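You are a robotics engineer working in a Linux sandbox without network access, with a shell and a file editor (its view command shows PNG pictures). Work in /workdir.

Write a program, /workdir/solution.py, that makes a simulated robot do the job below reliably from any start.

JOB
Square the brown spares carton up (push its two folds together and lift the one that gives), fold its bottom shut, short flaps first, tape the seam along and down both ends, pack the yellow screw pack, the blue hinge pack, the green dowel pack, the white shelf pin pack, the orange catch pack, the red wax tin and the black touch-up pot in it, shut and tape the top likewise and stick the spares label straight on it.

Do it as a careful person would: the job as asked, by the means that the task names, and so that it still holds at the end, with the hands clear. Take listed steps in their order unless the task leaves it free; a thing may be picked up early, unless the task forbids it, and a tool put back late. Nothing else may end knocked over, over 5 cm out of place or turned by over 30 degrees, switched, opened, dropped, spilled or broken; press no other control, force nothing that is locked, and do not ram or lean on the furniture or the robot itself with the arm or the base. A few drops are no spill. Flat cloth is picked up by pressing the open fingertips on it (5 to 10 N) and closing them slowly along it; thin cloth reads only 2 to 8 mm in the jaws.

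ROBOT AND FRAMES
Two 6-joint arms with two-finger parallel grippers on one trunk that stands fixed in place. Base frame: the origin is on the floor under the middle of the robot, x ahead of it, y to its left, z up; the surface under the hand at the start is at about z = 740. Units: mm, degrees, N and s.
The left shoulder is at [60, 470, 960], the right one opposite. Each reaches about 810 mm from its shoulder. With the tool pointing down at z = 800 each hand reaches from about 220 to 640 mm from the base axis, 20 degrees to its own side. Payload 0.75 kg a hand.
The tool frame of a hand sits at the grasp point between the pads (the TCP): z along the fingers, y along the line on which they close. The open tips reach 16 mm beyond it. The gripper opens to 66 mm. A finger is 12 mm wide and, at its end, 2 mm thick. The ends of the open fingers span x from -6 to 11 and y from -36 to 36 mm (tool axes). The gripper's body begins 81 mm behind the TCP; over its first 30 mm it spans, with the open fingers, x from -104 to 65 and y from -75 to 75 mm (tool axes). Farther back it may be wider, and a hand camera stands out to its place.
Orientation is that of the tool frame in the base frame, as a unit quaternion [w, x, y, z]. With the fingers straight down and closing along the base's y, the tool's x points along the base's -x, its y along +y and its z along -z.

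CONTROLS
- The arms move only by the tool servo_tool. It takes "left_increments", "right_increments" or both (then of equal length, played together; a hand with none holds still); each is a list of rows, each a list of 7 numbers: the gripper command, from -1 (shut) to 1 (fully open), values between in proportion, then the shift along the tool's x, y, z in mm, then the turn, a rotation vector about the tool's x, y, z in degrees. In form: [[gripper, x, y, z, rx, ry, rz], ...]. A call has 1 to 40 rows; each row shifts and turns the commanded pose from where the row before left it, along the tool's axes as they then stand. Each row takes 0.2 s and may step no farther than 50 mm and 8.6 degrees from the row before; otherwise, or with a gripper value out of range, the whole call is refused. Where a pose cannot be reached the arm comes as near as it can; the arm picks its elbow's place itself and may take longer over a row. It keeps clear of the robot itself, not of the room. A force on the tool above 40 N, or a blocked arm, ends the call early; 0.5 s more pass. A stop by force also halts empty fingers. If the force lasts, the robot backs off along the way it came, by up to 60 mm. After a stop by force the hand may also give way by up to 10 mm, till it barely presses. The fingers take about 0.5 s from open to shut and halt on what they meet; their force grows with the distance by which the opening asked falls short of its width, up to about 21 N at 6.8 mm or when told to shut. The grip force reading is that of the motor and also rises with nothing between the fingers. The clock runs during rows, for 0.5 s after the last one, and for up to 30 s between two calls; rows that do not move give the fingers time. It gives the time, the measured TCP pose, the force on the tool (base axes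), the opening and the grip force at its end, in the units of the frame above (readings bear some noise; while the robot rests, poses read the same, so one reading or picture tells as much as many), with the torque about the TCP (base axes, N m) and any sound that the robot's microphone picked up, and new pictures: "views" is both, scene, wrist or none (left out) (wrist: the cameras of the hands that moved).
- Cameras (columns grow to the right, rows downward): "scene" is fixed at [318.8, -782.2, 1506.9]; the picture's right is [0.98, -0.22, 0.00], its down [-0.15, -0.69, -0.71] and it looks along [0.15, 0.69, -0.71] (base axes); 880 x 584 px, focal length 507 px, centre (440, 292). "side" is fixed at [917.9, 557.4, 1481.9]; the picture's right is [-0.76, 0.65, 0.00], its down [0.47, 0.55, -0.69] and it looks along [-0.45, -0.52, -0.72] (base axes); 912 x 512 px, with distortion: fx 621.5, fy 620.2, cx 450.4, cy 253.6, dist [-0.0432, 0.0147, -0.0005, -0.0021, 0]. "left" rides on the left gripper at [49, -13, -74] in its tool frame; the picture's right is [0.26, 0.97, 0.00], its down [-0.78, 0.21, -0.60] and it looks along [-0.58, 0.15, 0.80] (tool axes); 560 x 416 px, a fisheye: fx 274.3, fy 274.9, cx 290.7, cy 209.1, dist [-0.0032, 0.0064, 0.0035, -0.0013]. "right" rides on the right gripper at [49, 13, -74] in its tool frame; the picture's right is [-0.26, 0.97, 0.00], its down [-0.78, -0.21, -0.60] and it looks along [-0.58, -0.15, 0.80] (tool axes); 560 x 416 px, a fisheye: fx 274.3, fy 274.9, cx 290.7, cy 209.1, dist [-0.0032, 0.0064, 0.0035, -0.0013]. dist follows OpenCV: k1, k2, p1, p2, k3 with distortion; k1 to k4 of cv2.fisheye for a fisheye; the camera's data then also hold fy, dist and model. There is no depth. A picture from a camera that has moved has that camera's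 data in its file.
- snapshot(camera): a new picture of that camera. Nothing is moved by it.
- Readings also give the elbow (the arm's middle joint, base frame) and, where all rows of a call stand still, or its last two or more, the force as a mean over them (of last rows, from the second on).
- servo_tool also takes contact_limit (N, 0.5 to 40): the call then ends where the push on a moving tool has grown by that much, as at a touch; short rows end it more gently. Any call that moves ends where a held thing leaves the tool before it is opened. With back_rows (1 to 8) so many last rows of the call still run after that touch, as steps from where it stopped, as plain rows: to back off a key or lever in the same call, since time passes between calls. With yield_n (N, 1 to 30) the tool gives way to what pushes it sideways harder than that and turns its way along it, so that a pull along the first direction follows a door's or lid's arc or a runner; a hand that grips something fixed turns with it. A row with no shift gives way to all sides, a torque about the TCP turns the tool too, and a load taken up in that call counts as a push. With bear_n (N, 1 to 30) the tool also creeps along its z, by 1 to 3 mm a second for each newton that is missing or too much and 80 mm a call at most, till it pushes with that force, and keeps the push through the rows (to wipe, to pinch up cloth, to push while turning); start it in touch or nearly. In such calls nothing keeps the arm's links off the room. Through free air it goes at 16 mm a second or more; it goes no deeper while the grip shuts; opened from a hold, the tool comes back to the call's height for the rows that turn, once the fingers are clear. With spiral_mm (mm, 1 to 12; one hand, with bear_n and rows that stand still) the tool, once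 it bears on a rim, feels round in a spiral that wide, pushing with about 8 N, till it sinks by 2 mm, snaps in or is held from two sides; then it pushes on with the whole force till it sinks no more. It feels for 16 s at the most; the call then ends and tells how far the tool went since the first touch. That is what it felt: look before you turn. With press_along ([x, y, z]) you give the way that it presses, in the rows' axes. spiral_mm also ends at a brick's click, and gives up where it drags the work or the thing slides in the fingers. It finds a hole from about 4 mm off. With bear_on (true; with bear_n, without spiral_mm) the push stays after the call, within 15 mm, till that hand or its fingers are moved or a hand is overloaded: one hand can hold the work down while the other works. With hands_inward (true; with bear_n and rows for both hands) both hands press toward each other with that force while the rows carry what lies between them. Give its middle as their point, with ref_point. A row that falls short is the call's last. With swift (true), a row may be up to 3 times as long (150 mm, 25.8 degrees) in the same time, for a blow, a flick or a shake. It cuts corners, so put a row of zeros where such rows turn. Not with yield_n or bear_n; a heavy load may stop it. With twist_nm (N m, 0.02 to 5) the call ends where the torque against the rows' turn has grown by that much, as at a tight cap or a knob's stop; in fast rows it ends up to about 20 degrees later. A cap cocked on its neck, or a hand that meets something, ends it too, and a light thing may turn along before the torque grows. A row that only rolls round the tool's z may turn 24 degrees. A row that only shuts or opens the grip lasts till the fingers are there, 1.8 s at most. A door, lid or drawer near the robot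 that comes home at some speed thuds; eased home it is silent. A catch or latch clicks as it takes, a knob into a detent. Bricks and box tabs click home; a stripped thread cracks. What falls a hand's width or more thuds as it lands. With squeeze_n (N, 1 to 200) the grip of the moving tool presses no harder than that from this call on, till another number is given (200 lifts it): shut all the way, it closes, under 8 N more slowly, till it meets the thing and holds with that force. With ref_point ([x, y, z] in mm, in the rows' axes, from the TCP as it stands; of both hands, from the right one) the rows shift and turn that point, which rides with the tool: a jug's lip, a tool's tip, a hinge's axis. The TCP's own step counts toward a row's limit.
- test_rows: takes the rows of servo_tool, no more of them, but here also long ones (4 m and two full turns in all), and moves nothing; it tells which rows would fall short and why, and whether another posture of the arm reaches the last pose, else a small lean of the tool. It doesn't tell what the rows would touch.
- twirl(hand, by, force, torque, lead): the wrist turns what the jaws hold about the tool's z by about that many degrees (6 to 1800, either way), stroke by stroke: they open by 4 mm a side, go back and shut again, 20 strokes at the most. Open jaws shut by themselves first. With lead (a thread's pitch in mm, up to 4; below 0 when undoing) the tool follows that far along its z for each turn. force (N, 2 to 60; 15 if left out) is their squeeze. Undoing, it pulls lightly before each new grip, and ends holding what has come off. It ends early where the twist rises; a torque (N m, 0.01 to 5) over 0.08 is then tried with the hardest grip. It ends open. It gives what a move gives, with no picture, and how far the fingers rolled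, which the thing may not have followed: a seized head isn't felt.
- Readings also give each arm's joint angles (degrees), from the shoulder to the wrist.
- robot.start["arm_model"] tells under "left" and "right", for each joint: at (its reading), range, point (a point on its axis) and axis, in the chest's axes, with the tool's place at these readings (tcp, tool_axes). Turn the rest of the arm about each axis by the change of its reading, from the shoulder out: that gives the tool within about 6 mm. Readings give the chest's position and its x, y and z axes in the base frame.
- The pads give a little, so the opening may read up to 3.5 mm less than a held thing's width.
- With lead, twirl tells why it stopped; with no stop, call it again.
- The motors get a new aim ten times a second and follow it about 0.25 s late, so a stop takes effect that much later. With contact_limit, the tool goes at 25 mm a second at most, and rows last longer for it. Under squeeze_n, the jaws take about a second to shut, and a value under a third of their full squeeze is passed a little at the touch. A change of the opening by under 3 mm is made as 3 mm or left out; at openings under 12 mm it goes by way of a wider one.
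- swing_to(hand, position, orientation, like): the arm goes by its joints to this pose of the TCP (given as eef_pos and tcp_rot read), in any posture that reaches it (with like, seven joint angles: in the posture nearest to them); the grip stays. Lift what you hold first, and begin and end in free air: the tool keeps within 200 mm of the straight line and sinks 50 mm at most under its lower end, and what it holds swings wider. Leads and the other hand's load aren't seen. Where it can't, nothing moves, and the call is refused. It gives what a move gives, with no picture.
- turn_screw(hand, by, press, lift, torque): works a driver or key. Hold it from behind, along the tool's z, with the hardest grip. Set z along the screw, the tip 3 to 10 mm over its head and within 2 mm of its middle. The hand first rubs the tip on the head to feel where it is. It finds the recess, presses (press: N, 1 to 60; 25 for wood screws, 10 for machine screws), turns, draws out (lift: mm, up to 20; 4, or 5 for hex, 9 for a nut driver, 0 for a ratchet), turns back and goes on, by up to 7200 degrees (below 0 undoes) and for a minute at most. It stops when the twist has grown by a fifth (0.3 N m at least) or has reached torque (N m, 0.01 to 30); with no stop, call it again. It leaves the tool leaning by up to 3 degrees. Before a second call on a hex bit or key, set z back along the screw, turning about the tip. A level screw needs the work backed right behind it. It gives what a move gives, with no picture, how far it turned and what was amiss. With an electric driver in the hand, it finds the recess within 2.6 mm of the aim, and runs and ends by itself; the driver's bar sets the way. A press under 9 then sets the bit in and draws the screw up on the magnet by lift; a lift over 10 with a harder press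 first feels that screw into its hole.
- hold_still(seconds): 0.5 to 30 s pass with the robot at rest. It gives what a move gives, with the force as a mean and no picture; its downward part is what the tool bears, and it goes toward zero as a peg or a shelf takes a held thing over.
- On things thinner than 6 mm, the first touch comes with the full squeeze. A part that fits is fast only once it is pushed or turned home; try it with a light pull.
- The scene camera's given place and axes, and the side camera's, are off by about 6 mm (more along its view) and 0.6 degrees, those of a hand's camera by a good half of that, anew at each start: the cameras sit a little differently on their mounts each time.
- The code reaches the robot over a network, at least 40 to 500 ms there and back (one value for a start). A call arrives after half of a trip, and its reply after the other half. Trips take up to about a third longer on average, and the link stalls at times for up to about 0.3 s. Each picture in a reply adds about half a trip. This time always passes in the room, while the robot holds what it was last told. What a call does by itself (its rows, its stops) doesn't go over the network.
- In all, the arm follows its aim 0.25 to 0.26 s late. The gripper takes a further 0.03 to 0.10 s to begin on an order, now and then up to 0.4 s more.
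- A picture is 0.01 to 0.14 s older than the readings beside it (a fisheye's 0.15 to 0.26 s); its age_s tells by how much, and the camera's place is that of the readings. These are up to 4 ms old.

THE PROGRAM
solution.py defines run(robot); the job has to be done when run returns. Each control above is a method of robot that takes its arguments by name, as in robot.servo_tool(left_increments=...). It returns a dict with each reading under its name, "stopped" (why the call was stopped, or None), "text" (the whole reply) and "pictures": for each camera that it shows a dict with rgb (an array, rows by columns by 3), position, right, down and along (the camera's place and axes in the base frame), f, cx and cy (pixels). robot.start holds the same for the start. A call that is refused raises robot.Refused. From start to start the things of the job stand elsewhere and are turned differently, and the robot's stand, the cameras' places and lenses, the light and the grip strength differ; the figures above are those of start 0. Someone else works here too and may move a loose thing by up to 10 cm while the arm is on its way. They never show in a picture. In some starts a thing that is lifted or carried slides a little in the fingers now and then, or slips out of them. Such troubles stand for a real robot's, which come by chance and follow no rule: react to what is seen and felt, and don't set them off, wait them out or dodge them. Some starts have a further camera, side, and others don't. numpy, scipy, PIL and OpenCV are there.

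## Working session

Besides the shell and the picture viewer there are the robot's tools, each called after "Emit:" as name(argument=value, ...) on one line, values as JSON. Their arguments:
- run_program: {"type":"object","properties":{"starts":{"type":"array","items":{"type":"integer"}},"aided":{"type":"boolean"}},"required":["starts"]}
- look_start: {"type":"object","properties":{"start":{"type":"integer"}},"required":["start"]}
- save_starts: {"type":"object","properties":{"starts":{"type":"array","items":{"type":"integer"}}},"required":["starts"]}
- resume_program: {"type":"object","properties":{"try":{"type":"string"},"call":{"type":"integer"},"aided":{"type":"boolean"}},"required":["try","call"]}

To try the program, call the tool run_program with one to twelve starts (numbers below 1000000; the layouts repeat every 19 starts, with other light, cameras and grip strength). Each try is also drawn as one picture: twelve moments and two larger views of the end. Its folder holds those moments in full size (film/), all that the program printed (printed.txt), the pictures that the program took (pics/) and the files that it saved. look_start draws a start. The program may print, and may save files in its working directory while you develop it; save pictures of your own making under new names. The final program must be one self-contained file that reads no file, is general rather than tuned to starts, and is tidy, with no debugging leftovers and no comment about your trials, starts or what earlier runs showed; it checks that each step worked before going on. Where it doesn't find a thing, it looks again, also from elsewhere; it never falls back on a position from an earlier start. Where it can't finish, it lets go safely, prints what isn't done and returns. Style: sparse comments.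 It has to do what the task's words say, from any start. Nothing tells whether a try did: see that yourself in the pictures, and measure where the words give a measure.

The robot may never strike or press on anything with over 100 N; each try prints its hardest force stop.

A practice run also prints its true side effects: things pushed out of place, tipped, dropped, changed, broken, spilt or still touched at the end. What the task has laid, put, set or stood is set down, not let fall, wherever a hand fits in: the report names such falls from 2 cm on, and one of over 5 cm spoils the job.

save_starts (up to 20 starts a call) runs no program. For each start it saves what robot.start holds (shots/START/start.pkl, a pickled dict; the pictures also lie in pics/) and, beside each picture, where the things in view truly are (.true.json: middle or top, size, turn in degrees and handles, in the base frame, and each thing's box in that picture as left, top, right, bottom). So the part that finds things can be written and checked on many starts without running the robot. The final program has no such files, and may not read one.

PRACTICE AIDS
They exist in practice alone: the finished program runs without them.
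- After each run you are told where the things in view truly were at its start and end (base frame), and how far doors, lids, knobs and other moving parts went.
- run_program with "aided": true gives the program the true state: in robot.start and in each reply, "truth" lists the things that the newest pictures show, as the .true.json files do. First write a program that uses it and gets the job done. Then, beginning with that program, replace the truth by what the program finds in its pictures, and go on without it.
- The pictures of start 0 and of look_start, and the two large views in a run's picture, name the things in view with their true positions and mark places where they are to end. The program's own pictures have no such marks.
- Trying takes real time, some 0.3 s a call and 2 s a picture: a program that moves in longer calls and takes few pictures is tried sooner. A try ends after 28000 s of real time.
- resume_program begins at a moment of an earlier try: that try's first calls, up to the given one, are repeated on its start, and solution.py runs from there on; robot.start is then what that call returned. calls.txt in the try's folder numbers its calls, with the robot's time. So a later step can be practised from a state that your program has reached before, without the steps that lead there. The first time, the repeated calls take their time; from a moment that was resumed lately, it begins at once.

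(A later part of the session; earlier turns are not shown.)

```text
truly, parts that move: brown spares carton back bottom flap turns from 90 (shut) to 0 (open) degrees: 0 at the start, -2.3 to 90.3 on the way, 90 at the end; brown spares carton front bottom flap turns from 90 (shut) to 0 (open) degrees: 0 at the start, -0.3 to 90.3 on the way, 90 at the end; brown spares carton right bottom flap turns from 90 (shut) to 0 (open) degrees: -0 at the start, -0 to 140.4 on the way, 89.7 at the end; brown spares carton left bottom flap turns from 90 (shut) to 0 (open) degrees: 0 at the start, -1.5 to 140.7 on the way, 89.7 at the end; brown spares carton back wall turns from 90 (shut) to 0 (open) degrees: 178 at the start, 45.2 to 178 on the way, 90.1 at the end; brown spares carton left wall turns from 90 (shut) to 0 (open) degrees: 2 at the start, 2 to 90.3 on the way, 89.9 at the end; brown spares carton left top flap turns from 90 (shut) to 0 (open) degrees: 0 at the start, -87.7 to 135.2 on the way, 90 at the end; brown spares carton front top flap turns from 90 (shut) to 0 (open) degrees: 0 at the start, -89.2 to 90.3 on the way, 90.2 at the end
finished t=1524 cpu 107 rss 258

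start 151: the program ran to its end; ended at 758 s after 297 calls; force stops 0; side effects: none; picture: runs/072_start151/film.png
truly, at the start (base frame, mm): brown spares carton middle [451.0, 16.0, 742.0], turned -85.0 degrees; yellow screw pack middle [390.0, 250.0, 766.0], turned -86.0 degrees; brown spares carton inside top [406.0, 12.0, 828.0], turned -85.0 degrees; blue hinge pack middle [390.0, 350.0, 762.0], turned -93.0 degrees; green dowel pack middle [470.0, 250.0, 769.0], turned -95.0 degrees; white shelf pin pack middle [470.0, 350.0, 764.0], turned -84.0 degrees; orange catch pack middle [550.0, 250.0, 763.0], turned -88.0 degrees; red wax tin middle [555.0, 350.0, 761.0], turned -90.0 degrees; black touch-up pot middle [630.0, 255.0, 769.0], turned -90.0 degrees; spares label middle [496.0, -496.0, 824.0], turned -86.0 degrees; brown spares carton back bottom flap middle [371.0, -161.0, 752.0], turned to 0.0 degrees (shut 90.0, open 0.0); brown spares carton front bottom flap middle [357.0, 8.0, 742.0], turned to 0.0 degrees (shut 90.0, open 0.0); brown spares carton right bottom flap middle [377.0, -196.0, 745.0], turned to -0.0 degrees (shut 90.0, open 0.0); brown spares carton back wall middle [464.0, -154.0, 752.0], turned to 178.0 degrees (shut 90.0, open 0.0); brown spares carton left bottom flap middle [358.0, 43.0, 749.0], turned to 0.0 degrees (shut 90.0, open 0.0); brown spares carton right wall middle [467.0, -189.0, 745.0], turned to 2.0 degrees (shut 90.0, open 0.0)
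truly, at the end (base frame, mm): brown spares carton middle [488.0, 15.0, 876.0], turned -25.0 degrees; yellow screw pack middle [392.0, 268.0, 766.0], turned -87.0 degrees; brown spares carton inside top [525.0, 93.0, 921.0], turned -25.0 degrees; blue hinge pack middle [394.0, 368.0, 762.0], turned -94.0 degrees; green dowel pack middle [471.0, 272.0, 769.0], turned -94.0 degrees; white shelf pin pack middle [474.0, 366.0, 764.0], turned -85.0 degrees; orange catch pack middle [552.0, 265.0, 763.0], turned -89.0 degrees; red wax tin middle [559.0, 365.0, 761.0], turned -91.0 degrees; black touch-up pot middle [632.0, 268.0, 769.0], turned -91.0 degrees; spares label middle [496.0, -496.0, 824.0], turned -86.0 degrees; brown spares carton left wall middle [418.0, 144.0, 876.0], turned to 87.7 degrees (shut 90.0, open 0.0); brown spares carton left bottom flap middle [456.0, 124.0, 925.0], turned to 87.2 degrees (shut 90.0, open 0.0); label feeder middle [522.0, -494.0, 786.0], turned -86.0 degrees; brown spares carton back bottom flap middle [554.0, 139.0, 955.0], turned to 49.6 degrees (shut 90.0, open 0.0); red carton tape gun middle [491.0, -357.0, 778.0], turned 6.0 degrees; tape gun board middle [497.0, -426.0, 744.0], turned -86.0 degrees
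truly, parts that move: brown spares carton back bottom flap turns from 90 (shut) to 0 (open) degrees: 0 at the start, -1.4 to 90.3 on the way, 49.6 at the end; brown spares carton front bottom flap turns from 90 (shut) to 0 (open) degrees: 0 at the start, -1 to 14.4 on the way, 1.1 at the end; brown spares carton right bottom flap turns from 90 (shut) to 0 (open) degrees: -0 at the start, -1.5 to 140.1 on the way, 88.8 at the end; brown spares carton back wall turns from 90 (shut) to 0 (open) degrees: 178 at the start, 45 to 178 on the way, 92.3 at the end; brown spares carton left bottom flap turns from 90 (shut) to 0 (open) degrees: 0 at the start, -1.7 to 140.6 on the way, 87.2 at the end; brown spares carton right wall turns from 90 (shut) to 0 (open) degrees: 2 at the start, 2 to 135 on the way, 90 at the end; brown spares carton left wall turns from 90 (shut) to 0 (open) degrees: 2 at the start, 2 to 93.6 on the way, 87.7 at the end; brown spares carton left top flap turns from 90 (shut) to 0 (open) degrees: 0 at the start, 0 to 1.1 on the way, 0.9 at the end
Trouble: a long flap stands open.
  at (5, 'seal') t=453
Trouble: a long flap stands open.
  at (5, 'seal') t=546
Trouble: a long flap stands open.
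  at (5, 'seal') t=636
Trouble: the carton was not found.
  at (5, 'seal') t=735
GAVE UP 5 seal

start 136: the program ran to its end; ended at 1033 s after 478 calls; force stops 0; side effects: none; picture: runs/072_start136/film.png
truly, at the start (base frame, mm): brown spares carton middle [455.0, 18.0, 742.0], turned -92.0 degrees; yellow screw pack middle [612.0, 329.0, 766.0], turned 90.0 degrees; brown spares carton inside top [411.0, 19.0, 828.0], turned -92.0 degrees; blue hinge pack middle [606.0, 229.0, 762.0], turned 83.0 degrees; green dowel pack middle [532.0, 334.0, 769.0], turned 81.0 degrees; white shelf pin pack middle [526.0, 234.0, 764.0], turned 92.0 degrees; orange catch pack middle [452.0, 339.0, 763.0], turned 88.0 degrees; red wax tin middle [441.0, 240.0, 761.0], turned 86.0 degrees; black touch-up pot middle [372.0, 339.0, 769.0], turned 86.0 degrees; spares label middle [447.0, -498.0, 824.0], turned -85.0 degrees; brown spares carton front bottom flap middle [361.0, 21.0, 742.0], turned to 0.0 degrees (shut 90.0, open 0.0); brown spares carton left bottom flap middle [367.0, 56.0, 749.0], turned to 0.0 degrees (shut 90.0, open 0.0); brown spares carton back bottom flap middle [355.0, -149.0, 752.0], turned to 0.0 degrees (shut 90.0, open 0.0); brown spares carton right bottom flap middle [358.0, -184.0, 745.0], turned to -0.0 degrees (shut 90.0, open 0.0); brown spares carton left wall middle [456.0, 53.0, 749.0], turned to 2.0 degrees (shut 90.0, open 0.0); brown spares carton back wall middle [449.0, -152.0, 752.0], turned to 178.0 degrees (shut 90.0, open 0.0)
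truly, at the end (base frame, mm): brown spares carton middle [444.0, -28.0, 792.0], turned -93.0 degrees; yellow screw pack middle [322.0, -20.0, 763.0], turned 87.0 degrees; brown spares carton inside top [357.0, -23.0, 748.0], turned -93.0 degrees; blue hinge pack middle [391.0, 53.0, 760.0], turned -94.0 degrees; green dowel pack middle [508.0, 343.0, 771.0], turned 71.0 degrees; white shelf pin pack middle [523.0, 239.0, 764.0], turned 96.0 degrees; orange catch pack middle [452.0, 339.0, 763.0], turned 89.0 degrees; red wax tin middle [441.0, 240.0, 761.0], turned 87.0 degrees; black touch-up pot middle [372.0, 339.0, 769.0], turned 87.0 degrees; spares label middle [447.0, -498.0, 824.0], turned -85.0 degrees; brown spares carton right top flap middle [349.0, -177.0, 868.0], turned to -48.0 degrees (shut 90.0, open 0.0); label feeder middle [473.0, -496.0, 786.0], turned -85.0 degrees; brown spares carton left top flap middle [365.0, 130.0, 869.0], turned to -46.9 degrees (shut 90.0, open 0.0); red carton tape gun middle [442.0, -357.0, 778.0], turned 7.0 degrees; tape gun board middle [445.0, -428.0, 744.0], turned -85.0 degrees; spares board middle [489.0, 287.0, 744.0], turned 87.0 degrees
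truly, parts that move: brown spares carton front bottom flap turns from 90 (shut) to 0 (open) degrees: 0 at the start, -0.4 to 90.3 on the way, 90.1 at the end; brown spares carton left bottom flap turns from 90 (shut) to 0 (open) degrees: 0 at the start, -0.2 to 141 on the way, 89.8 at the end; brown spares carton back bottom flap turns from 90 (shut) to 0 (open) degrees: 0 at the start, -0.6 to 90.3 on the way, 90.1 at the end; brown spares carton right bottom flap turns from 90 (shut) to 0 (open) degrees: -0 at the start, -0 to 140.5 on the way, 89.9 at the end; brown spares carton left wall turns from 90 (shut) to 0 (open) degrees: 2 at the start, 2 to 93.4 on the way, 89.6 at the end; brown spares carton back wall turns from 90 (shut) to 0 (open) degrees: 178 at the start, 45 to 178 on the way, 90.4 at the end; brown spares carton left top flap turns from 90 (shut) to 0 (open) degrees: 0 at the start, -85.4 to 1.4 on the way, -46.9 at the end; brown spares carton front top flap turns from 90 (shut) to 0 (open) degrees: 0 at the start, -85 to 0.3 on the way, -47 at the end
Trouble: the blue hinge pack seems to have moved.
  at (10, 'blue h') t=798
Trouble: the blue hinge pack was not found.
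  at (10, 'blue h') t=851
Trouble: the green dowel pack was not found.
  at (11, 'green ') t=939
Trouble: the green dowel pack was not found.
  at (11, 'green ') t=959
Trouble: the green dowel pack was not found.
  at (11, 'green ') t=988
Trouble: the green dowel pack was not found.
  at (11, 'green ') t=1018
GAVE UP 11 green

start 142: the program ran to its end; ended at 1574 s after 646 calls; force stops 0; side effects: none; picture: runs/072_start142/film.png
truly, at the start (base frame, mm): brown spares carton middle [413.0, 23.0, 742.0], turned -76.0 degrees; yellow screw pack middle [527.0, 333.0, 766.0], turned 85.0 degrees; brown spares carton inside top [369.0, 13.0, 828.0], turned -76.0 degrees; blue hinge pack middle [511.0, 234.0, 762.0], turned 78.0 degrees; green dowel pack middle [448.0, 346.0, 769.0], turned 76.0 degrees; white shelf pin pack middle [432.0, 247.0, 764.0], turned 87.0 degrees; orange catch pack middle [369.0, 359.0, 763.0], turned 83.0 degrees; red wax tin middle [348.0, 261.0, 761.0], turned 81.0 degrees; black touch-up pot middle [289.0, 366.0, 769.0], turned 81.0 degrees; spares label middle [417.0, -545.0, 824.0], turned -90.0 degrees; brown spares carton front bottom flap middle [322.0, 1.0, 742.0], turned to 0.0 degrees (shut 90.0, open 0.0); brown spares carton left bottom flap middle [317.0, 36.0, 749.0], turned to 0.0 degrees (shut 90.0, open 0.0); brown spares carton back bottom flap middle [362.0, -164.0, 752.0], turned to 0.0 degrees (shut 90.0, open 0.0); brown spares carton left wall middle [404.0, 57.0, 749.0], turned to 2.0 degrees (shut 90.0, open 0.0); brown spares carton back wall middle [454.0, -142.0, 752.0], turned to 178.0 degrees (shut 90.0, open 0.0); brown spares carton right bottom flap middle [375.0, -197.0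, 745.0], turned to -0.0 degrees (shut 90.0, open 0.0)
truly, at the end (base frame, mm): brown spares carton middle [397.0, -52.0, 792.0], turned -28.0 degrees; spares label middle [377.0, -94.0, 845.0], turned -119.0 degrees; red carton tape gun middle [426.0, -407.0, 778.0], turned 1.0 degrees; label feeder middle [443.0, -545.0, 786.0], turned -90.0 degrees; spares board middle [400.0, 303.0, 744.0], turned 81.0 degrees; tape gun board middle [421.0, -475.0, 744.0], turned -90.0 degrees; brown spares carton back top flap middle [335.0, -167.0, 843.0], turned to 90.1 degrees (shut 90.0, open 0.0); brown spares carton back wall middle [315.0, -205.0, 792.0], turned to 90.1 degrees (shut 90.0, open 0.0); orange work shirt middle [373.0, 580.0, 751.0], its own corners (two of the hem, then the upper outer ends) [[531.0, 625.0, 748.0], [531.0, 533.0, 750.0], [428.0, 480.0, 750.0], [428.0, 681.0, 750.0]], the middle of its top edge [556.0, 580.0, 742.0], 29% lying open; brown spares carton right top flap middle [425.0, -165.0, 839.0], turned to 89.9 degrees (shut 90.0, open 0.0); brown spares carton right wall middle [463.0, -186.0, 792.0], turned to 89.9 degrees (shut 90.0, open 0.0); brown spares carton left top flap middle [287.0, -91.0, 839.0], turned to 89.9 degrees (shut 90.0, open 0.0); brown spares carton front top flap middle [376.0, -90.0, 843.0], turned to 90.2 degrees (shut 90.0, open 0.0)
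truly, parts that move: brown spares carton front bottom flap turns from 90 (shut) to 0 (open) degrees: 0 at the start, 0 to 90.3 on the way, 90 at the end; brown spares carton left bottom flap turns from 90 (shut) to 0 (open) degrees: 0 at the start, -0.4 to 140.7 on the way, 89.7 at the end; brown spares carton back bottom flap turns from 90 (shut) to 0 (open) degrees: 0 at the start, -0.8 to 90.3 on the way, 90 at the end; brown spares carton left wall turns from 90 (shut) to 0 (open) degrees: 2 at the start, 2 to 93.4 on the way, 89.9 at the end; brown spares carton back wall turns from 90 (shut) to 0 (open) degrees: 178 at the start, 45 to 178 on the way, 90.1 at the end; brown spares carton right bottom flap turns from 90 (shut) to 0 (open) degrees: -0 at the start, -0.1 to 140.6 on the way, 89.7 at the end; brown spares carton left top flap turns from 90 (shut) to 0 (open) degrees: 0 at the start, -86.3 to 134.8 on the way, 89.9 at the end; brown spares carton front top flap turns from 90 (shut) to 0 (open) degrees: 0 at the start, -87.5 to 90.3 on the way, 90.2 at the end
finished t=1574 cpu 107 rss 256

start 144: the program ran to its end; ended at 1619 s after 661 calls; force stops 0; side effects: none; picture: runs/072_start144/film.png
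truly, at the start (base frame, mm): brown spares carton middle [460.0, 41.0, 742.0], turned -88.0 degrees; yellow screw pack middle [326.0, 293.0, 766.0], turned -92.0 degrees; brown spares carton inside top [415.0, 39.0, 828.0], turned -88.0 degrees; blue hinge pack middle [336.0, 393.0, 762.0], turned -99.0 degrees; green dowel pack middle [406.0, 285.0, 769.0], turned -101.0 degrees; white shelf pin pack middle [416.0, 385.0, 764.0], turned -90.0 degrees; orange catch pack middle [485.0, 277.0, 763.0], turned -94.0 degrees; red wax tin middle [500.0, 376.0, 761.0], turned -96.0 degrees; black touch-up pot middle [565.0, 274.0, 769.0], turned -96.0 degrees; spares label middle [508.0, -474.0, 824.0], turned -90.0 degrees; brown spares carton back bottom flap middle [374.0, -133.0, 752.0], turned to 0.0 degrees (shut 90.0, open 0.0); brown spares carton front bottom flap middle [366.0, 37.0, 742.0], turned to 0.0 degrees (shut 90.0, open 0.0); brown spares carton right bottom flap middle [379.0, -168.0, 745.0], turned to -0.0 degrees (shut 90.0, open 0.0); brown spares carton back wall middle [467.0, -129.0, 752.0], turned to 178.0 degrees (shut 90.0, open 0.0); brown spares carton left bottom flap middle [369.0, 72.0, 749.0], turned to 0.0 degrees (shut 90.0, open 0.0); spares board middle [450.0, 331.0, 744.0], turned -96.0 degrees
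truly, at the end (base frame, mm): brown spares carton middle [403.0, -31.0, 792.0], turned -31.0 degrees; spares label middle [379.0, -74.0, 845.0], turned -122.0 degrees; spares board middle [450.0, 331.0, 744.0], turned -96.0 degrees; label feeder middle [534.0, -474.0, 786.0], turned -90.0 degrees; brown spares carton back top flap middle [336.0, -143.0, 843.0], turned to 90.1 degrees (shut 90.0, open 0.0); brown spares carton back wall middle [313.0, -180.0, 792.0], turned to 90.1 degrees (shut 90.0, open 0.0); tape gun board middle [513.0, -404.0, 744.0], turned -90.0 degrees; red carton tape gun middle [517.0, -336.0, 778.0], turned 1.0 degrees; brown spares carton right top flap middle [425.0, -146.0, 839.0], turned to 89.9 degrees (shut 90.0, open 0.0); orange work shirt middle [423.0, 630.0, 751.0], its own corners (two of the hem, then the upper outer ends) [[580.0, 676.0, 748.0], [580.0, 584.0, 750.0], [478.0, 530.0, 750.0], [478.0, 731.0, 750.0]], the middle of its top edge [606.0, 630.0, 742.0], 29% lying open; brown spares carton left top flap middle [291.0, -65.0, 839.0], turned to 89.9 degrees (shut 90.0, open 0.0); brown spares carton front top flap middle [381.0, -68.0, 843.0], turned to 90.2 degrees (shut 90.0, open 0.0)
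truly, parts that move: brown spares carton back bottom flap turns from 90 (shut) to 0 (open) degrees: 0 at the start, -1.3 to 90.3 on the way, 90 at the end; brown spares carton front bottom flap turns from 90 (shut) to 0 (open) degrees: 0 at the start, -0.2 to 90.3 on the way, 90 at the end; brown spares carton right bottom flap turns from 90 (shut) to 0 (open) degrees: -0 at the start, -0.6 to 140.7 on the way, 89.7 at the end; brown spares carton back wall turns from 90 (shut) to 0 (open) degrees: 178 at the start, 45 to 178 on the way, 90.1 at the end; brown spares carton left bottom flap turns from 90 (shut) to 0 (open) degrees: 0 at the start, -0.4 to 140.4 on the way, 89.7 at the end; brown spares carton left wall turns from 90 (shut) to 0 (open) degrees: 2 at the start, 2 to 93.6 on the way, 89.9 at the end; brown spares carton left top flap turns from 90 (shut) to 0 (open) degrees: 0 at the start, -88.4 to 135.3 on the way, 89.9 at the end; brown spares carton front top flap turns from 90 (shut) to 0 (open) degrees: 0 at the start, -92.1 to 90.3 on the way, 90.2 at the end
Trouble: the black touch-up pot was not found.
  at (15, 'black ') t=1082
finished t=1619 cpu 114 rss 257

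start 149: the program ran to its end; ended at 1483 s after 653 calls; force stops 0; side effects: none; picture: runs/072_start149/film.png
truly, at the start (base frame, mm): brown spares carton middle [416.0, 28.0, 742.0], turned -87.0 degrees; yellow screw pack middle [287.0, 244.0, 766.0], turned -85.0 degrees; brown spares carton inside top [372.0, 25.0, 828.0], turned -87.0 degrees; blue hinge pack middle [286.0, 344.0, 762.0], turned -92.0 degrees; green dowel pack middle [367.0, 244.0, 769.0], turned -94.0 degrees; white shelf pin pack middle [366.0, 344.0, 764.0], turned -83.0 degrees; orange catch pack middle [447.0, 245.0, 763.0], turned -87.0 degrees; red wax tin middle [451.0, 345.0, 761.0], turned -89.0 degrees; black touch-up pot middle [527.0, 251.0, 769.0], turned -89.0 degrees; spares label middle [434.0, -498.0, 824.0], turned -100.0 degrees; brown spares carton back bottom flap middle [332.0, -147.0, 752.0], turned to 0.0 degrees (shut 90.0, open 0.0); brown spares carton front bottom flap middle [323.0, 22.0, 742.0], turned to 0.0 degrees (shut 90.0, open 0.0); brown spares carton back wall middle [426.0, -142.0, 752.0], turned to 178.0 degrees (shut 90.0, open 0.0); brown spares carton left bottom flap middle [324.0, 58.0, 749.0], turned to 0.0 degrees (shut 90.0, open 0.0); spares board middle [407.0, 295.0, 744.0], turned -89.0 degrees; brown spares carton left wall middle [414.0, 63.0, 749.0], turned to 2.0 degrees (shut 90.0, open 0.0)
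truly, at the end (base frame, mm): brown spares carton middle [397.0, -54.0, 792.0], turned -28.0 degrees; brown spares carton inside top [357.0, -131.0, 748.0], turned -28.0 degrees; blue hinge pack middle [306.0, -69.0, 760.0], turned 152.0 degrees; white shelf pin pack middle [272.0, -123.0, 762.0], turned 151.0 degrees; orange catch pack middle [404.0, -205.0, 761.0], turned -24.0 degrees; red wax tin middle [443.0, -140.0, 759.0], turned -30.0 degrees; black touch-up pot middle [337.0, -158.0, 801.0], turned -27.0 degrees; spares label middle [375.0, -95.0, 845.0], turned -117.0 degrees; label feeder middle [461.0, -502.0, 786.0], turned -100.0 degrees; spares board middle [407.0, 295.0, 744.0], turned -90.0 degrees; red carton tape gun middle [466.0, -365.0, 778.0], turned -9.0 degrees; tape gun board middle [452.0, -430.0, 744.0], turned -100.0 degrees; brown spares carton back top flap middle [336.0, -170.0, 843.0], turned to 90.1 degrees (shut 90.0, open 0.0); brown spares carton back wall middle [316.0, -208.0, 792.0], turned to 90.1 degrees (shut 90.0, open 0.0); brown spares carton right top flap middle [426.0, -168.0, 839.0], turned to 90.0 degrees (shut 90.0, open 0.0); orange work shirt middle [373.0, 630.0, 751.0], its own corners (two of the hem, then the upper outer ends) [[531.0, 675.0, 748.0], [531.0, 583.0, 750.0], [428.0, 530.0, 750.0], [428.0, 731.0, 750.0]], the middle of its top edge [556.0, 630.0, 742.0], 29% lying open
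truly, parts that move: brown spares carton back bottom flap turns from 90 (shut) to 0 (open) degrees: 0 at the start, -1.3 to 90.3 on the way, 90 at the end; brown spares carton front bottom flap turns from 90 (shut) to 0 (open) degrees: 0 at the start, -0.5 to 90.3 on the way, 90 at the end; brown spares carton back wall turns from 90 (shut) to 0 (open) degrees: 178 at the start, 45 to 178 on the way, 90.1 at the end; brown spares carton left bottom flap turns from 90 (shut) to 0 (open) degrees: 0 at the start, -0.3 to 140.4 on the way, 89.7 at the end; brown spares carton left wall turns from 90 (shut) to 0 (open) degrees: 2 at the start, 2 to 93.4 on the way, 89.9 at the end; brown spares carton left top flap turns from 90 (shut) to 0 (open) degrees: 0 at the start, -85.9 to 135.3 on the way, 90 at the end; brown spares carton front top flap turns from 90 (shut) to 0 (open) degrees: 0 at the start, -90.2 to 90.3 on the way, 90.2 at the end; brown spares carton back top flap turns from 90 (shut) to 0 (open) degrees: 0 at the start, -93.5 to 90.3 on the way, 90.1 at the end
Trouble: the fold did not give.
  at (1, 'square') t=180
Trouble: the black touch-up pot seems to have moved.
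  at (15, 'black ') t=1007
finished t=1483 cpu 103 rss 241

start 150: the program ran to its end; ended at 1466 s after 643 calls; force stops 0; side effects: none; picture: runs/072_start150/film.png
truly, at the start (base frame, mm): brown spares carton middle [403.0, 52.0, 742.0], turned -87.0 degrees; yellow screw pack middle [340.0, 250.0, 766.0], turned -86.0 degrees; brown spares carton inside top [358.0, 50.0, 828.0], turned -87.0 degrees; blue hinge pack middle [340.0, 350.0, 762.0], turned -93.0 degrees; green dowel pack middle [420.0, 250.0, 769.0], turned -95.0 degrees; white shelf pin pack middle [420.0, 350.0, 764.0], turned -84.0 degrees; orange catch pack middle [500.0, 250.0, 763.0], turned -88.0 degrees; red wax tin middle [505.0, 350.0, 761.0], turned -90.0 degrees; black touch-up pot middle [580.0, 255.0, 769.0], turned -90.0 degrees; spares label middle [435.0, -500.0, 824.0], turned -97.0 degrees; brown spares carton front bottom flap middle [309.0, 48.0, 742.0], turned to 0.0 degrees (shut 90.0, open 0.0); brown spares carton left bottom flap middle [312.0, 83.0, 749.0], turned to 0.0 degrees (shut 90.0, open 0.0); brown spares carton back bottom flap middle [317.0, -122.0, 752.0], turned to 0.0 degrees (shut 90.0, open 0.0); brown spares carton left wall middle [401.0, 87.0, 749.0], turned to 2.0 degrees (shut 90.0, open 0.0); brown spares carton back wall middle [411.0, -117.0, 752.0], turned to 178.0 degrees (shut 90.0, open 0.0); brown spares carton front top flap middle [497.0, 57.0, 742.0], turned to 0.0 degrees (shut 90.0, open 0.0)
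truly, at the end (base frame, mm): brown spares carton middle [392.0, -55.0, 792.0], turned -29.0 degrees; spares label middle [369.0, -97.0, 845.0], turned -119.0 degrees; label feeder middle [461.0, -503.0, 786.0], turned -97.0 degrees; red carton tape gun middle [460.0, -361.0, 778.0], turned -5.0 degrees; tape gun board middle [448.0, -431.0, 744.0], turned -97.0 degrees; brown spares carton back top flap middle [330.0, -170.0, 843.0], turned to 90.1 degrees (shut 90.0, open 0.0); brown spares carton back wall middle [309.0, -207.0, 792.0], turned to 90.2 degrees (shut 90.0, open 0.0); spares board middle [460.0, 300.0, 744.0], turned -90.0 degrees; brown spares carton right top flap middle [420.0, -169.0, 839.0], turned to 89.9 degrees (shut 90.0, open 0.0); orange work shirt middle [423.0, 630.0, 751.0], its own corners (two of the hem, then the upper outer ends) [[581.0, 675.0, 748.0], [581.0, 583.0, 750.0], [478.0, 530.0, 750.0], [478.0, 731.0, 750.0]], the middle of its top edge [606.0, 630.0, 742.0], 29% lying open; brown spares carton left top flap middle [281.0, -93.0, 839.0], turned to 89.9 degrees (shut 90.0, open 0.0); brown spares carton front top flap middle [371.0, -93.0, 843.0], turned to 90.2 degrees (shut 90.0, open 0.0)
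truly, parts that move: brown spares carton front bottom flap turns from 90 (shut) to 0 (open) degrees: 0 at the start, -1 to 90.3 on the way, 90 at the end; brown spares carton left bottom flap turns from 90 (shut) to 0 (open) degrees: 0 at the start, 0 to 140.8 on the way, 89.7 at the end; brown spares carton back bottom flap turns from 90 (shut) to 0 (open) degrees: 0 at the start, -1.4 to 90.3 on the way, 90 at the end; brown spares carton left wall turns from 90 (shut) to 0 (open) degrees: 2 at the start, 2 to 91.7 on the way, 89.8 at the end; brown spares carton back wall turns from 90 (shut) to 0 (open) degrees: 178 at the start, 46.9 to 178 on the way, 90.2 at the end; brown spares carton front top flap turns from 90 (shut) to 0 (open) degrees: 0 at the start, -89 to 90.3 on the way, 90.2 at the end; brown spares carton left top flap turns from 90 (shut) to 0 (open) degrees: 0 at the start, -86.3 to 135.2 on the way, 89.9 at the end; brown spares carton back top flap turns from 90 (shut) to 0 (open) degrees: 0 at the start, -91.5 to 90.3 on the way, 90.1 at the end
finished t=1466 cpu 110 rss 258
```

```bash
cd /workdir; export OMP_NUM_THREADS=1 && for s in 141 143; do echo == $s; sed -n '/MARK 14/,$p' runs/072_start$s/notes.txt | cut -c1-170; done; echo == 136; sed -n '/MARK 8/,$p' runs/072_start136/notes.txt | cut -c1-220; echo == 151; cat runs/072_start151/notes.txt | cut -c1-200
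```

```text
== 141
1051 MARK 14 red wa
1063 NOTFOUND black touch-up pot 0.11 0.00
1063 TROUBLE (15, 'black ') Stuck('the black touch-up pot was not found') [('see_spare', 'x, view = find(bot, name, model, (*P.pose, P.o[2]), (*spread'), ('find', 'try: x
1074 carton 357 -29 -93 90 -48 -47 -48 -50 | e 3 -3 0 0 0 1 2 0 | 0.57
1083 spares bla 0.19 e348
1096 NOTFOUND black touch-up pot 0.13 0.00
1096 TROUBLE (15, 'black ') Stuck('the black touch-up pot was not found') [('see_spare', 'x, view = find(bot, name, model, (*P.pose, P.o[2]), (*spread'), ('find', 'try: x
1106 carton 357 -29 -93 90 -48 -48 -49 -50 | e 3 -3 0 0 0 1 1 0 | 0.54
1116 spares bla 0.21 e358
1129 NOTFOUND black touch-up pot 0.08 0.00
1129 TROUBLE (15, 'black ') Stuck('the black touch-up pot was not found') [('see_spare', 'x, view = find(bot, name, model, (*P.pose, P.o[2]), (*spread'), ('find', 'try: x
1139 carton 357 -29 -93 90 -48 -47 -48 -50 | e 3 -3 0 0 0 1 2 0 | 0.57
1149 spares bla 0.26 e350
1161 NOTFOUND black touch-up pot 0.09 0.00
1161 TROUBLE (15, 'black ') Stuck('the black touch-up pot was not found') [('see_spare', 'x, view = find(bot, name, model, (*P.pose, P.o[2]), (*spread'), ('find', 'try: x
== 143
 960 MARK 14 red wa
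 973 NOTFOUND black touch-up pot 0.10 0.00
 973 TROUBLE (15, 'black ') Stuck('the black touch-up pot was not found') [('see_spare', 'x, view = find(bot, name, model, (*P.pose, P.o[2]), (*spread'), ('find', 'try: x
 984 carton 358 -28 -92 90 -49 -49 -49 -50 | e -5 -1 0 1 0 -1 -50 -1 | 0.51
 994 spares bla 0.18 e357
1006 NOTFOUND black touch-up pot 0.09 0.00
1006 TROUBLE (15, 'black ') Stuck('the black touch-up pot was not found') [('see_spare', 'x, view = find(bot, name, model, (*P.pose, P.o[2]), (*spread'), ('find', 'try: x
1017 carton 358 -28 -92 90 -49 -50 -49 -50 | e -5 0 0 1 0 -1 -50 -1 | 0.48
1026 spares bla 0.19 e3
1030 black touc 571 260 -90 745 | e -5 -1 0 -4 | 0.68
1035 confirm black touc -14 0 156
1035 TROUBLE (15, 'black ') Stuck('the black touch-up pot seems to have moved') [('pack', 'confirm(bot, name, partial(spare_shape, name=name), (*P.pose'), ('confirm', 'tr
1056 carton 358 -28 -92 90 -49 -49 -49 -50 | e -5 -1 0 0 0 -1 -50 -1 | 0.50
1066 spares bla 0.15 e321
1078 NOTFOUND black touch-up pot 0.11 0.00
1078 TROUBLE (15, 'black ') Stuck('the black touch-up pot was not found') [('see_spare', 'x, view = find(bot, name, model, (*P.pose, P.o[2]), (*spread'), ('find', 'try: x
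== 136
 730 MARK 8 spread
 737 spares yel 0.42 e2 blu 0.51 e2 gre 0.51 e3 whi 0.42 e2 ora 0.38 e3 red 0.62 e2 bla 0.51 e3
 756 yellow scr 614 327 -90 747 | e 2 -3 -1 -2 | 0.46
 761 confirm yellow scr 68 68 0
 786 MARK 9 yellow
 793 blue hinge 609 233 -98 749 | e 2 -1 0 0 | 0.77
 798 confirm blue hinge -26 20 61
 798 TROUBLE (10, 'blue h') Stuck('the blue hinge pack seems to have moved') [('pack', 'confirm(bot, name, partial(spare_shape, name=name), (*P.pose'), ('confirm', 'try: _confirm(bot,what,model,x,*a)'), ('confirm', "rais
 820 carton 358 -25 -93 90 -47 -47 -50 -47 | e 1 -2 0 1 0 1 -51 0 | 0.58
 830 spares blu 0.14 e54 gre 0.43 e2 whi 0.41 e2 ora 0.42 e2 red 0.65 e3 bla 0.56 e3
 851 spares blu 0.09 e402
 851 TROUBLE (10, 'blue h') Stuck('the blue hinge pack was not found') [('pack', 'check(self.lifted == name and locate_spares(bot, [name], C.o')] miss [ 0.3 -1.1  0.8] [3.1 0.5 2.1]
 863 carton 358 -25 -93 90 -47 -47 -50 -46 | e 1 -2 0 1 0 1 2 1 | 0.59
 873 spares blu 0.42 e1 gre 0.51 e3 whi 0.39 e2 ora 0.39 e3 red 0.59 e3 bla 0.52 e3
 892 blue hinge 583 289 -97 750 | e 2 0 0 1 | 0.77
 896 confirm blue hinge 67 66 1
 925 MARK 10 blue h
 939 NOTFOUND green dowel pack 0.14 0.00
 939 TROUBLE (11, 'green ') Stuck('the green dowel pack was not found') [('see_spare', 'x, view = find(bot, name, model, (*P.pose, P.o[2]), (*spread'), ('find', 'try: x=_find(bot,what,model,guess,spread,posts,cameras,*a,
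 950 carton 359 -25 -93 90 -47 -47 -50 -49 | e 1 -3 0 0 0 1 2 -2 | 0.59
 959 spares gre 0.09 e73 whi 0.48 e1 ora 0.41 e2 red 0.65 e2 bla 0.56 e2
 959 TROUBLE (11, 'green ') Stuck('the green dowel pack was not found') [('pack', 'check(self.lifted == name and locate_spares(bot, [name], C.o')] miss [-0.3 -2.2  0.9] [1.1 0.6 1.8]
 978 carton 358 -25 -93 90 -47 -47 -50 -49 | e 1 -3 0 0 0 1 2 -2 | 0.58
 988 spares gre 0.07 e40 whi 0.43 e1 ora 0.39 e2 red 0.59 e3 bla 0.56 e2
 988 TROUBLE (11, 'green ') Stuck('the green dowel pack was not found') [('pack', 'check(self.lifted == name and locate_spares(bot, [name], C.o')] miss [2.2 1.  1. ] [1.4 1.2 2. ]
1008 carton 358 -25 -93 90 -47 -47 -50 -49 | e 1 -2 0 0 0 1 2 -2 | 0.59
1018 spares gre 0.09 e101 whi 0.38 e1 ora 0.41 e2 red 0.48 e1 bla 0.55 e3
1018 TROUBLE (11, 'green ') Stuck('the green dowel pack was not found') [('pack', 'check(self.lifted == name and locate_spares(bot, [name], C.o')] miss [ 1.6 -2.2 -0.4] [ 2.5 -0.2  2.7]
== 151
 133 cal [ 0.7 -0.  -0.  -2.2 -0.5  1.7] [ 0.2  0.4 -0.5 -1.1 -0.1  0.6] [ 0.4  1.  -1.3 -0.3 -0.2 -0.1] ['scene'] like 0.71 cpu 6
 142 label 497 -497 4 824 | e 1 -1 0 0 | 0.39
 148 flat carto 453 13 -86 2 0 0 0 0 | e 2 -3 -1 0 0 0 0 0 | 0.68
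 148 work [482.  45. -90.] inset 47.0 taping [ 390.  -133.   -33.6]
 152 MARK 0 look_around
 158 confirm carton 84 85 2
 177 flat carto 484 43 -89 2 0 0 0 0 | e 4 -3 0 0 0 0 0 0 | 0.71
 186 confirm carton 109 109 1
 251 carton 491 48 -89 94 -1 -1 -2 -1 | e 3 -2 0 0 -2 -1 -2 -1 | 0.36
 257 MARK 1 square
 265 confirm carton 122 122 1
 296 carton 425 1 -90 89 -1 1 -2 2 | e 3 -1 0 -1 1 3 -2 2 | 0.61
 302 MARK 2 stand
 310 confirm carton 174 177 3
 352 carton 426 1 -90 89 85 86 -2 2 | e 3 -1 0 -1 -1 1 -2 2 | 0.54
 359 MARK 3 short_flaps
 362 confirm carton 149 151 1
 391 carton 389 -133 -34 91 85 86 2 -3 | e 2 -2 -1 2 0 1 2 -2 | 0.53
 397 MARK 4 to_taping
 400 confirm carton 142 142 1
 453 carton 431 -64 -32 91 90 90 29 -15 | e 3 -2 -1 2 -42 5 28 -61 | 0.49
 453 TROUBLE (5, 'seal') Stuck('a long flap stands open') [('seal', "check(min(C.long) > 70, 'a long flap stands open')")] miss [ -4.3  12.  -44.4] [-1.6 -1.  -1.1]
 482 carton 429 -64 -31 90 85 87 2 42 | e 2 -2 -1 1 -1 0 2 0 | 0.61
 493 confirm carton 169 169 0
 546 carton 473 4 -33 90 90 90 69 58 | e 2 -3 -1 1 -46 2 68 12 | 0.61
 546 TROUBLE (5, 'seal') Stuck('a long flap stands open') [('seal', "check(min(C.long) > 70, 'a long flap stands open')")] miss [ -6.7  14.6 -43.2] [-0.9 -1.9  0.8]
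 574 carton 470 3 -30 90 88 88 3 44 | e 1 -2 0 2 2 0 2 -2 | 0.67
 585 confirm carton 161 161 0
 636 carton 505 61 -35 91 90 90 2 61 | e 2 -2 -1 2 -30 2 2 0 | 0.60
 636 TROUBLE (5, 'seal') Stuck('a long flap stands open') [('seal', "check(min(C.long) > 70, 'a long flap stands open')")] miss [-14.4   3.  -27.3] [-1.6 -1.4  3.5]
 665 carton 505 59 -34 92 89 88 0 47 | e 2 -2 -1 2 1 0 1 -2 | 0.65
 675 confirm carton 154 153 0
 735 NOTFOUND carton 0.13 0.00
 735 TROUBLE (5, 'seal') Stuck('the carton was not found') [('see_carton', "x = find(bot, 'carton', lambda x: carton_shape(x, C.end, C.l"), ('find', 'try: x=_find(bot,what,model,guess,spread,posts,cam
```

```bash
cd /workdir && export OMP_NUM_THREADS=1 && grep fold_long runs/072_start151/trace.txt | head -22 | cut -c1-30,70-260; echo; grep fold_long runs/072_start145/trace.txt | head -14 | cut -c1-30,70-260; grep -h "work \[" runs/07[02]_*/notes.txt
```

```text
400.0 fold_long approach(bot, , 80)) | l [ 462.3   -9.4 1076.4] miss [1.1 3.7 4.6] F [-13, 15, -8] w 0.0 | r [ 309.6 -249.2 1076.1] miss [0.1 0.3 3. ] F [7, 2, 4] w 0.0  
404.6 fold_long bot.go(push(st) | l [459.8 -18.4 984.8] miss [ 3.1  1.3 -7. ] F [13, -13, 2] w 0.0 | r [ 315.4 -241.9  994.2] miss [1.3 1.  1.1] F [2, 0, 4] w 0.0  
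406.0 fold_long bot.go(push(st) | l [456.3 -19.3 987.7] miss [-0.4  0.4 -4.1] F [6, -5, -2] w 0.0 | r [ 313.3 -241.9  992. ] miss [-0.8  1.  -1. ] F [1, 1, 3] w 0.0  
409.3 fold_long bot.go(*(push( / 20,  | l [424.9 -68.7 993.9] miss [2.4 1.6 3.5] F [3, 8, 2] w 0.0 | r [ 348.7 -193.7  988.4] miss [ 0.4 -1.3 -3.2] F [-9, -11, -1] w 0.0  
410.7 fold_long bot.go(*(push( / 20,  | l [425.4 -69.9 992.4] miss [2.9 0.5 2. ] F [-2, 13, 2] w 0.0 | r [ 349.2 -191.3  989.9] miss [ 0.9  1.1 -1.7] F [-2, -5, 0] w 0.0  
412.0 fold_long bot.go(*(push( / 20,  | l [424.8 -70.4 991.4] miss [ 2.3 -0.1  1. ] F [8, 1, 5] w 0.0  
414.1 fold_long bot.go(*(push( / 20,  | l [410.3 -86.2 967.8] miss [-1.   0.7 -7.3] F [-6, 16, 0] w 0.0 | r [ 357.7 -178.5  970.9] miss [-1.8 -2.7 -5.5] F [-9, -10, -1] w 0.0  
415.5 fold_long bot.go(*(push( / 20,  | l [ 388.7 -100.8  968.7] miss [-22.6 -13.9  -6.4] F [-3, 3, 1] w 0.0 | r [ 359.  -171.7  977.8] miss [-0.5  4.   1.5] F [-4, -6, -3] w 0.0  
416.8 fold_long bot.go(*(push( / 20,  | l [404.7 -91.5 970.5] miss [-6.6 -4.7 -4.6] F [4, -8, 1] w 0.0 | r [ 359.9 -170.   979.2] miss [0.4 5.7 2.9] F [1, 2, 2] w 0.0  
418.8 fold_long bot.go(*(push( / 20,  | l [407.6 -92.1 958.4] miss [2.4 3.8 4.1] F [-3, 3, 6] w 0.0 | r [ 366.1 -166.4  953.8] miss [ 0.5  0.4 -1.8] F [1, -1, 4] w 0.0  
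420.1 fold_long bot.go(*(push( / 20,  | l [407.4 -93.5 953.1] miss [ 2.2  2.4 -1.2] F [-4, 4, 5] w 0.0  
421.4 fold_long bot.go(*(push( / 20,  | l [406.3 -95.  951.7] miss [ 1.1  0.8 -2.6] F [-9, 12, 3] w 0.0  
423.4 fold_long bot.go(push(84 | l [406.8 -95.5 930.9] miss [  2.7   2.1 -11.2] F [0, -4, 8] w 0.0 | r [ 363.6 -169.   933.4] miss [-3.1 -3.9 -9.9] F [2, 0, 4] w 0.0  
440.1 fold_long bot.move('lefteft'],  | l [ 332.9  -81.5 1032.3] miss [ 1.9 -1.4 -1.8] F [6, -13, 2] w 65.9  
441.4 fold_long bot.move('left 332.2  -79.5 1003.2] miss [ 1.2  0.6 -1.9] F [4, -6, 3] w 65.9  
442.7 fold_long bot.move('left 331.4  -77.6 1001.5] miss [ 0.4  2.5 -3.6] F [-5, 11, -4] w 65.9  
446.2 fold_long bot.move('left 0, 4,  | l [325.7 -82.2 924.9] miss [ -0.8   4.5 -18.2] F [2, -3, 5] w 65.9  
449.2 fold_long bot.go({'right(B, 0,  | r [ 338.8 -204.1 1053.6] miss [0.1 2.4 0.3] F [0, 1, -5] w 0.0 | l [322.5 -75.  899.5] miss [ -4.   11.8 -43.6] F [2, -2, 4] w 65.9  
493.4 fold_long approach(bot, , 80)) | l [ 490.6   52.3 1077.8] miss [ 0.1 -0.1  4.5] F [-11, 9, -6] w 0.0 | r [ 359.8 -176.8 1076.7] miss [-0.3  1.3  2.1] F [8, 6, 3] w 0.0  
498.2 fold_long bot.go(push(st) | l [487.1  45.  997. ] miss [ 0.7 -0.5  3.7] F [-2, 1, 2] w 0.0 | r [ 365.4 -171.6  995.4] miss [ 1.2 -0.4  0.8] F [1, 0, 4] w 0.0  
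499.5 fold_long bot.go(push(st) | l [487.1  45.2 993.3] miss [ 0.7 -0.3 -0. ] F [3, -2, 3] w 0.0 | r [ 364.8 -170.9  994.9] miss [0.6 0.3 0.3] F [1, 0, 5] w 0.0  
502.7 fold_long bot.go(*(push( / 20,  | l [443.5 -11.6 986.4] miss [-15.5 -11.7  -4. ] F [-8, 12, -1] w 0.0 | r [ 391.2 -124.2  988.8] miss [-0.4  1.6 -2.9] F [-7, -10, -2] w 0.0  

345.2 fold_long approach(bot, , 80)) | l [ 414.1  -11.5 1075.4] miss [-1.7 -0.2  3. ] F [-9, 11, -4] w 0.0 | r [ 293.  -253.9 1077.1] miss [3.9 1.8 3.5] F [7, 2, 5] w 0.0  
347.8 fold_long bot.go(push(st) | l [411.7 -19.2 996.9] miss [-0.2 -0.9  4.5] F [1, -1, 4] w 0.0 | r [ 296.7 -247.3  996.4] miss [3.8 1.4 2.7] F [0, 1, 3] w 0.0  
348.8 fold_long bot.go(push(st) | l [410.2 -19.8 991.4] miss [-1.7 -1.5 -1. ] F [1, -2, 4] w 0.0 | r [ 292.3 -247.2  990.9] miss [-0.7  1.5 -2.8] F [6, 2, 2] w 0.0  
351.9 fold_long bot.go(*(push( / 20,  | l [385.7 -68.4 989.1] miss [ 1.8  0.9 -1.3] F [-5, 18, 1] w 0.0 | r [ 322.3 -199.   990.4] miss [ 1.2 -1.3 -1.3] F [-7, -12, 1] w 0.0  
353.7 fold_long bot.go(*(push( / 20,  | l [376.4 -84.9 973.9] miss [ 2.2  1.9 -1.2] F [-3, 16, 4] w 0.0 | r [ 332.7 -181.5  973.8] miss [ 1.9 -1.4 -2.5] F [-5, -9, 4] w 0.0  
354.6 fold_long bot.go(*(push( / 20,  | l [375.6 -85.9 972.9] miss [ 1.4  1.  -2.2] F [-3, 14, 3] w 0.0 | r [ 332.4 -181.7  974. ] miss [ 1.6 -1.5 -2.3] F [-4, -10, -1] w 0.0  
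355.7 fold_long bot.go(*(push( / 20,  | l [376.1 -87.3 974. ] miss [ 1.9 -0.4 -1.1] F [3, 2, 5] w 0.0 | r [ 331.9 -179.8  974.7] miss [ 1.1  0.3 -1.7] F [-1, -7, 1] w 0.0  
357.3 fold_long bot.go(*(push( / 20,  | l [372.7 -94.9 955.6] miss [3.7 1.4 1.3] F [3, 0, 8] w 0.0 | r [ 336.4 -169.4  958.1] miss [0.4 1.2 2.6] F [2, -2, 10] w 0.0  
358.3 fold_long bot.go(*(push( / 20,  | l [371.3 -96.3 954. ] miss [ 2.4  0.1 -0.3] F [5, -2, 9] w 0.0 | r [ 335.6 -170.2  954.8] miss [-0.4  0.4 -0.8] F [0, -4, 7] w 0.0  
359.9 fold_long bot.go(push(84 | l [371.8 -95.8 946.1] miss [3.8 2.3 4. ] F [-2, 8, 16] w 0.0 | r [ 337.2 -168.2  947.6] miss [0.2 0.7 4.3] F [-2, -3, 18] w 0.0  
375.9 fold_long bot.move('lefteft'],  | l [ 290.9  -89.  1032.2] miss [-2.7 -1.5 -1.9] F [6, -16, 2] w 66.0  
376.9 fold_long bot.move('left 291.1  -89.8 1008.6] miss [-2.5 -2.3  3.5] F [1, -2, 4] w 66.0  
377.9 fold_long bot.move('left 290.2  -88.8 1004. ] miss [-3.4 -1.3 -1.1] F [0, -3, 4] w 66.0  
381.1 fold_long bot.move('left 0, 4,  | l [288.5 -94.  946.2] miss [-1.2  0.5  3.1] F [-2, 5, 17] w 65.8  
 127 work [476.  41. -94.] inset 0.0 taping [ 358. -133.  -29.]
 137 work [476.  53. -94.] inset 0.0 taping [ 358. -113.  -29.]
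 129 work [476.  49. -94.] inset 0.0 taping [ 358. -133.  -29.]
 139 work [482.  49. -90.] inset 0.0 taping [ 358. -133.  -29.]
 133 work [482.  53. -90.] inset 0.0 taping [ 358. -129.  -29.]
 135 work [482.  45. -90.] inset 50.0 taping [ 393. -117.  -34.]
 140 work [482.  41. -90.] inset 0.0 taping [ 358. -133.  -29.]
 143 work [482.  53. -90.] inset 0.0 taping [ 358. -113.  -29.]
 146 work [482.  41. -90.] inset 0.0 taping [ 358. -133.  -29.]
 127 work [482.  89. -94.] inset 0.0 taping [ 358. -109.  -29.]
 129 work [482.  49. -90.] inset 0.0 taping [ 358. -133.  -29.]
 134 work [482.  53. -90.] inset 0.0 taping [ 358. -133.  -29.]
 143 work [482.  45. -94.] inset 0.0 taping [ 358. -113.  -29.]
 128 work [482.  53. -94.] inset 0.0 taping [ 358. -133.  -29.]
 128 work [482.  77. -90.] inset 0.0 taping [ 358. -113.  -29.]
 127 work [476.  65. -92.] inset 0.0 taping [ 358. -129.  -29.]
 140 work [482.  45. -90.] inset 0.0 taping [ 358. -133.  -29.]
 129 work [482.  45. -90.] inset 0.0 taping [ 358. -121.  -29.]
 140 work [482.  53. -90.] inset 0.0 taping [ 358. -113.  -29.]
 128 work [482.  45. -90.] inset 0.0 taping [ 358. -133.  -29.]
 135 work [482.  69. -90.] inset 0.0 taping [ 358. -125.  -29.]
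 125 work [482.  49. -90.] inset 0.0 taping [ 358. -133.  -29.]
 131 work [482.  53. -90.] inset 2.0 taping [ 358. -133.  -29.]
 148 work [482.  45. -90.] inset 47.0 taping [ 390.  -133.   -33.6]
```

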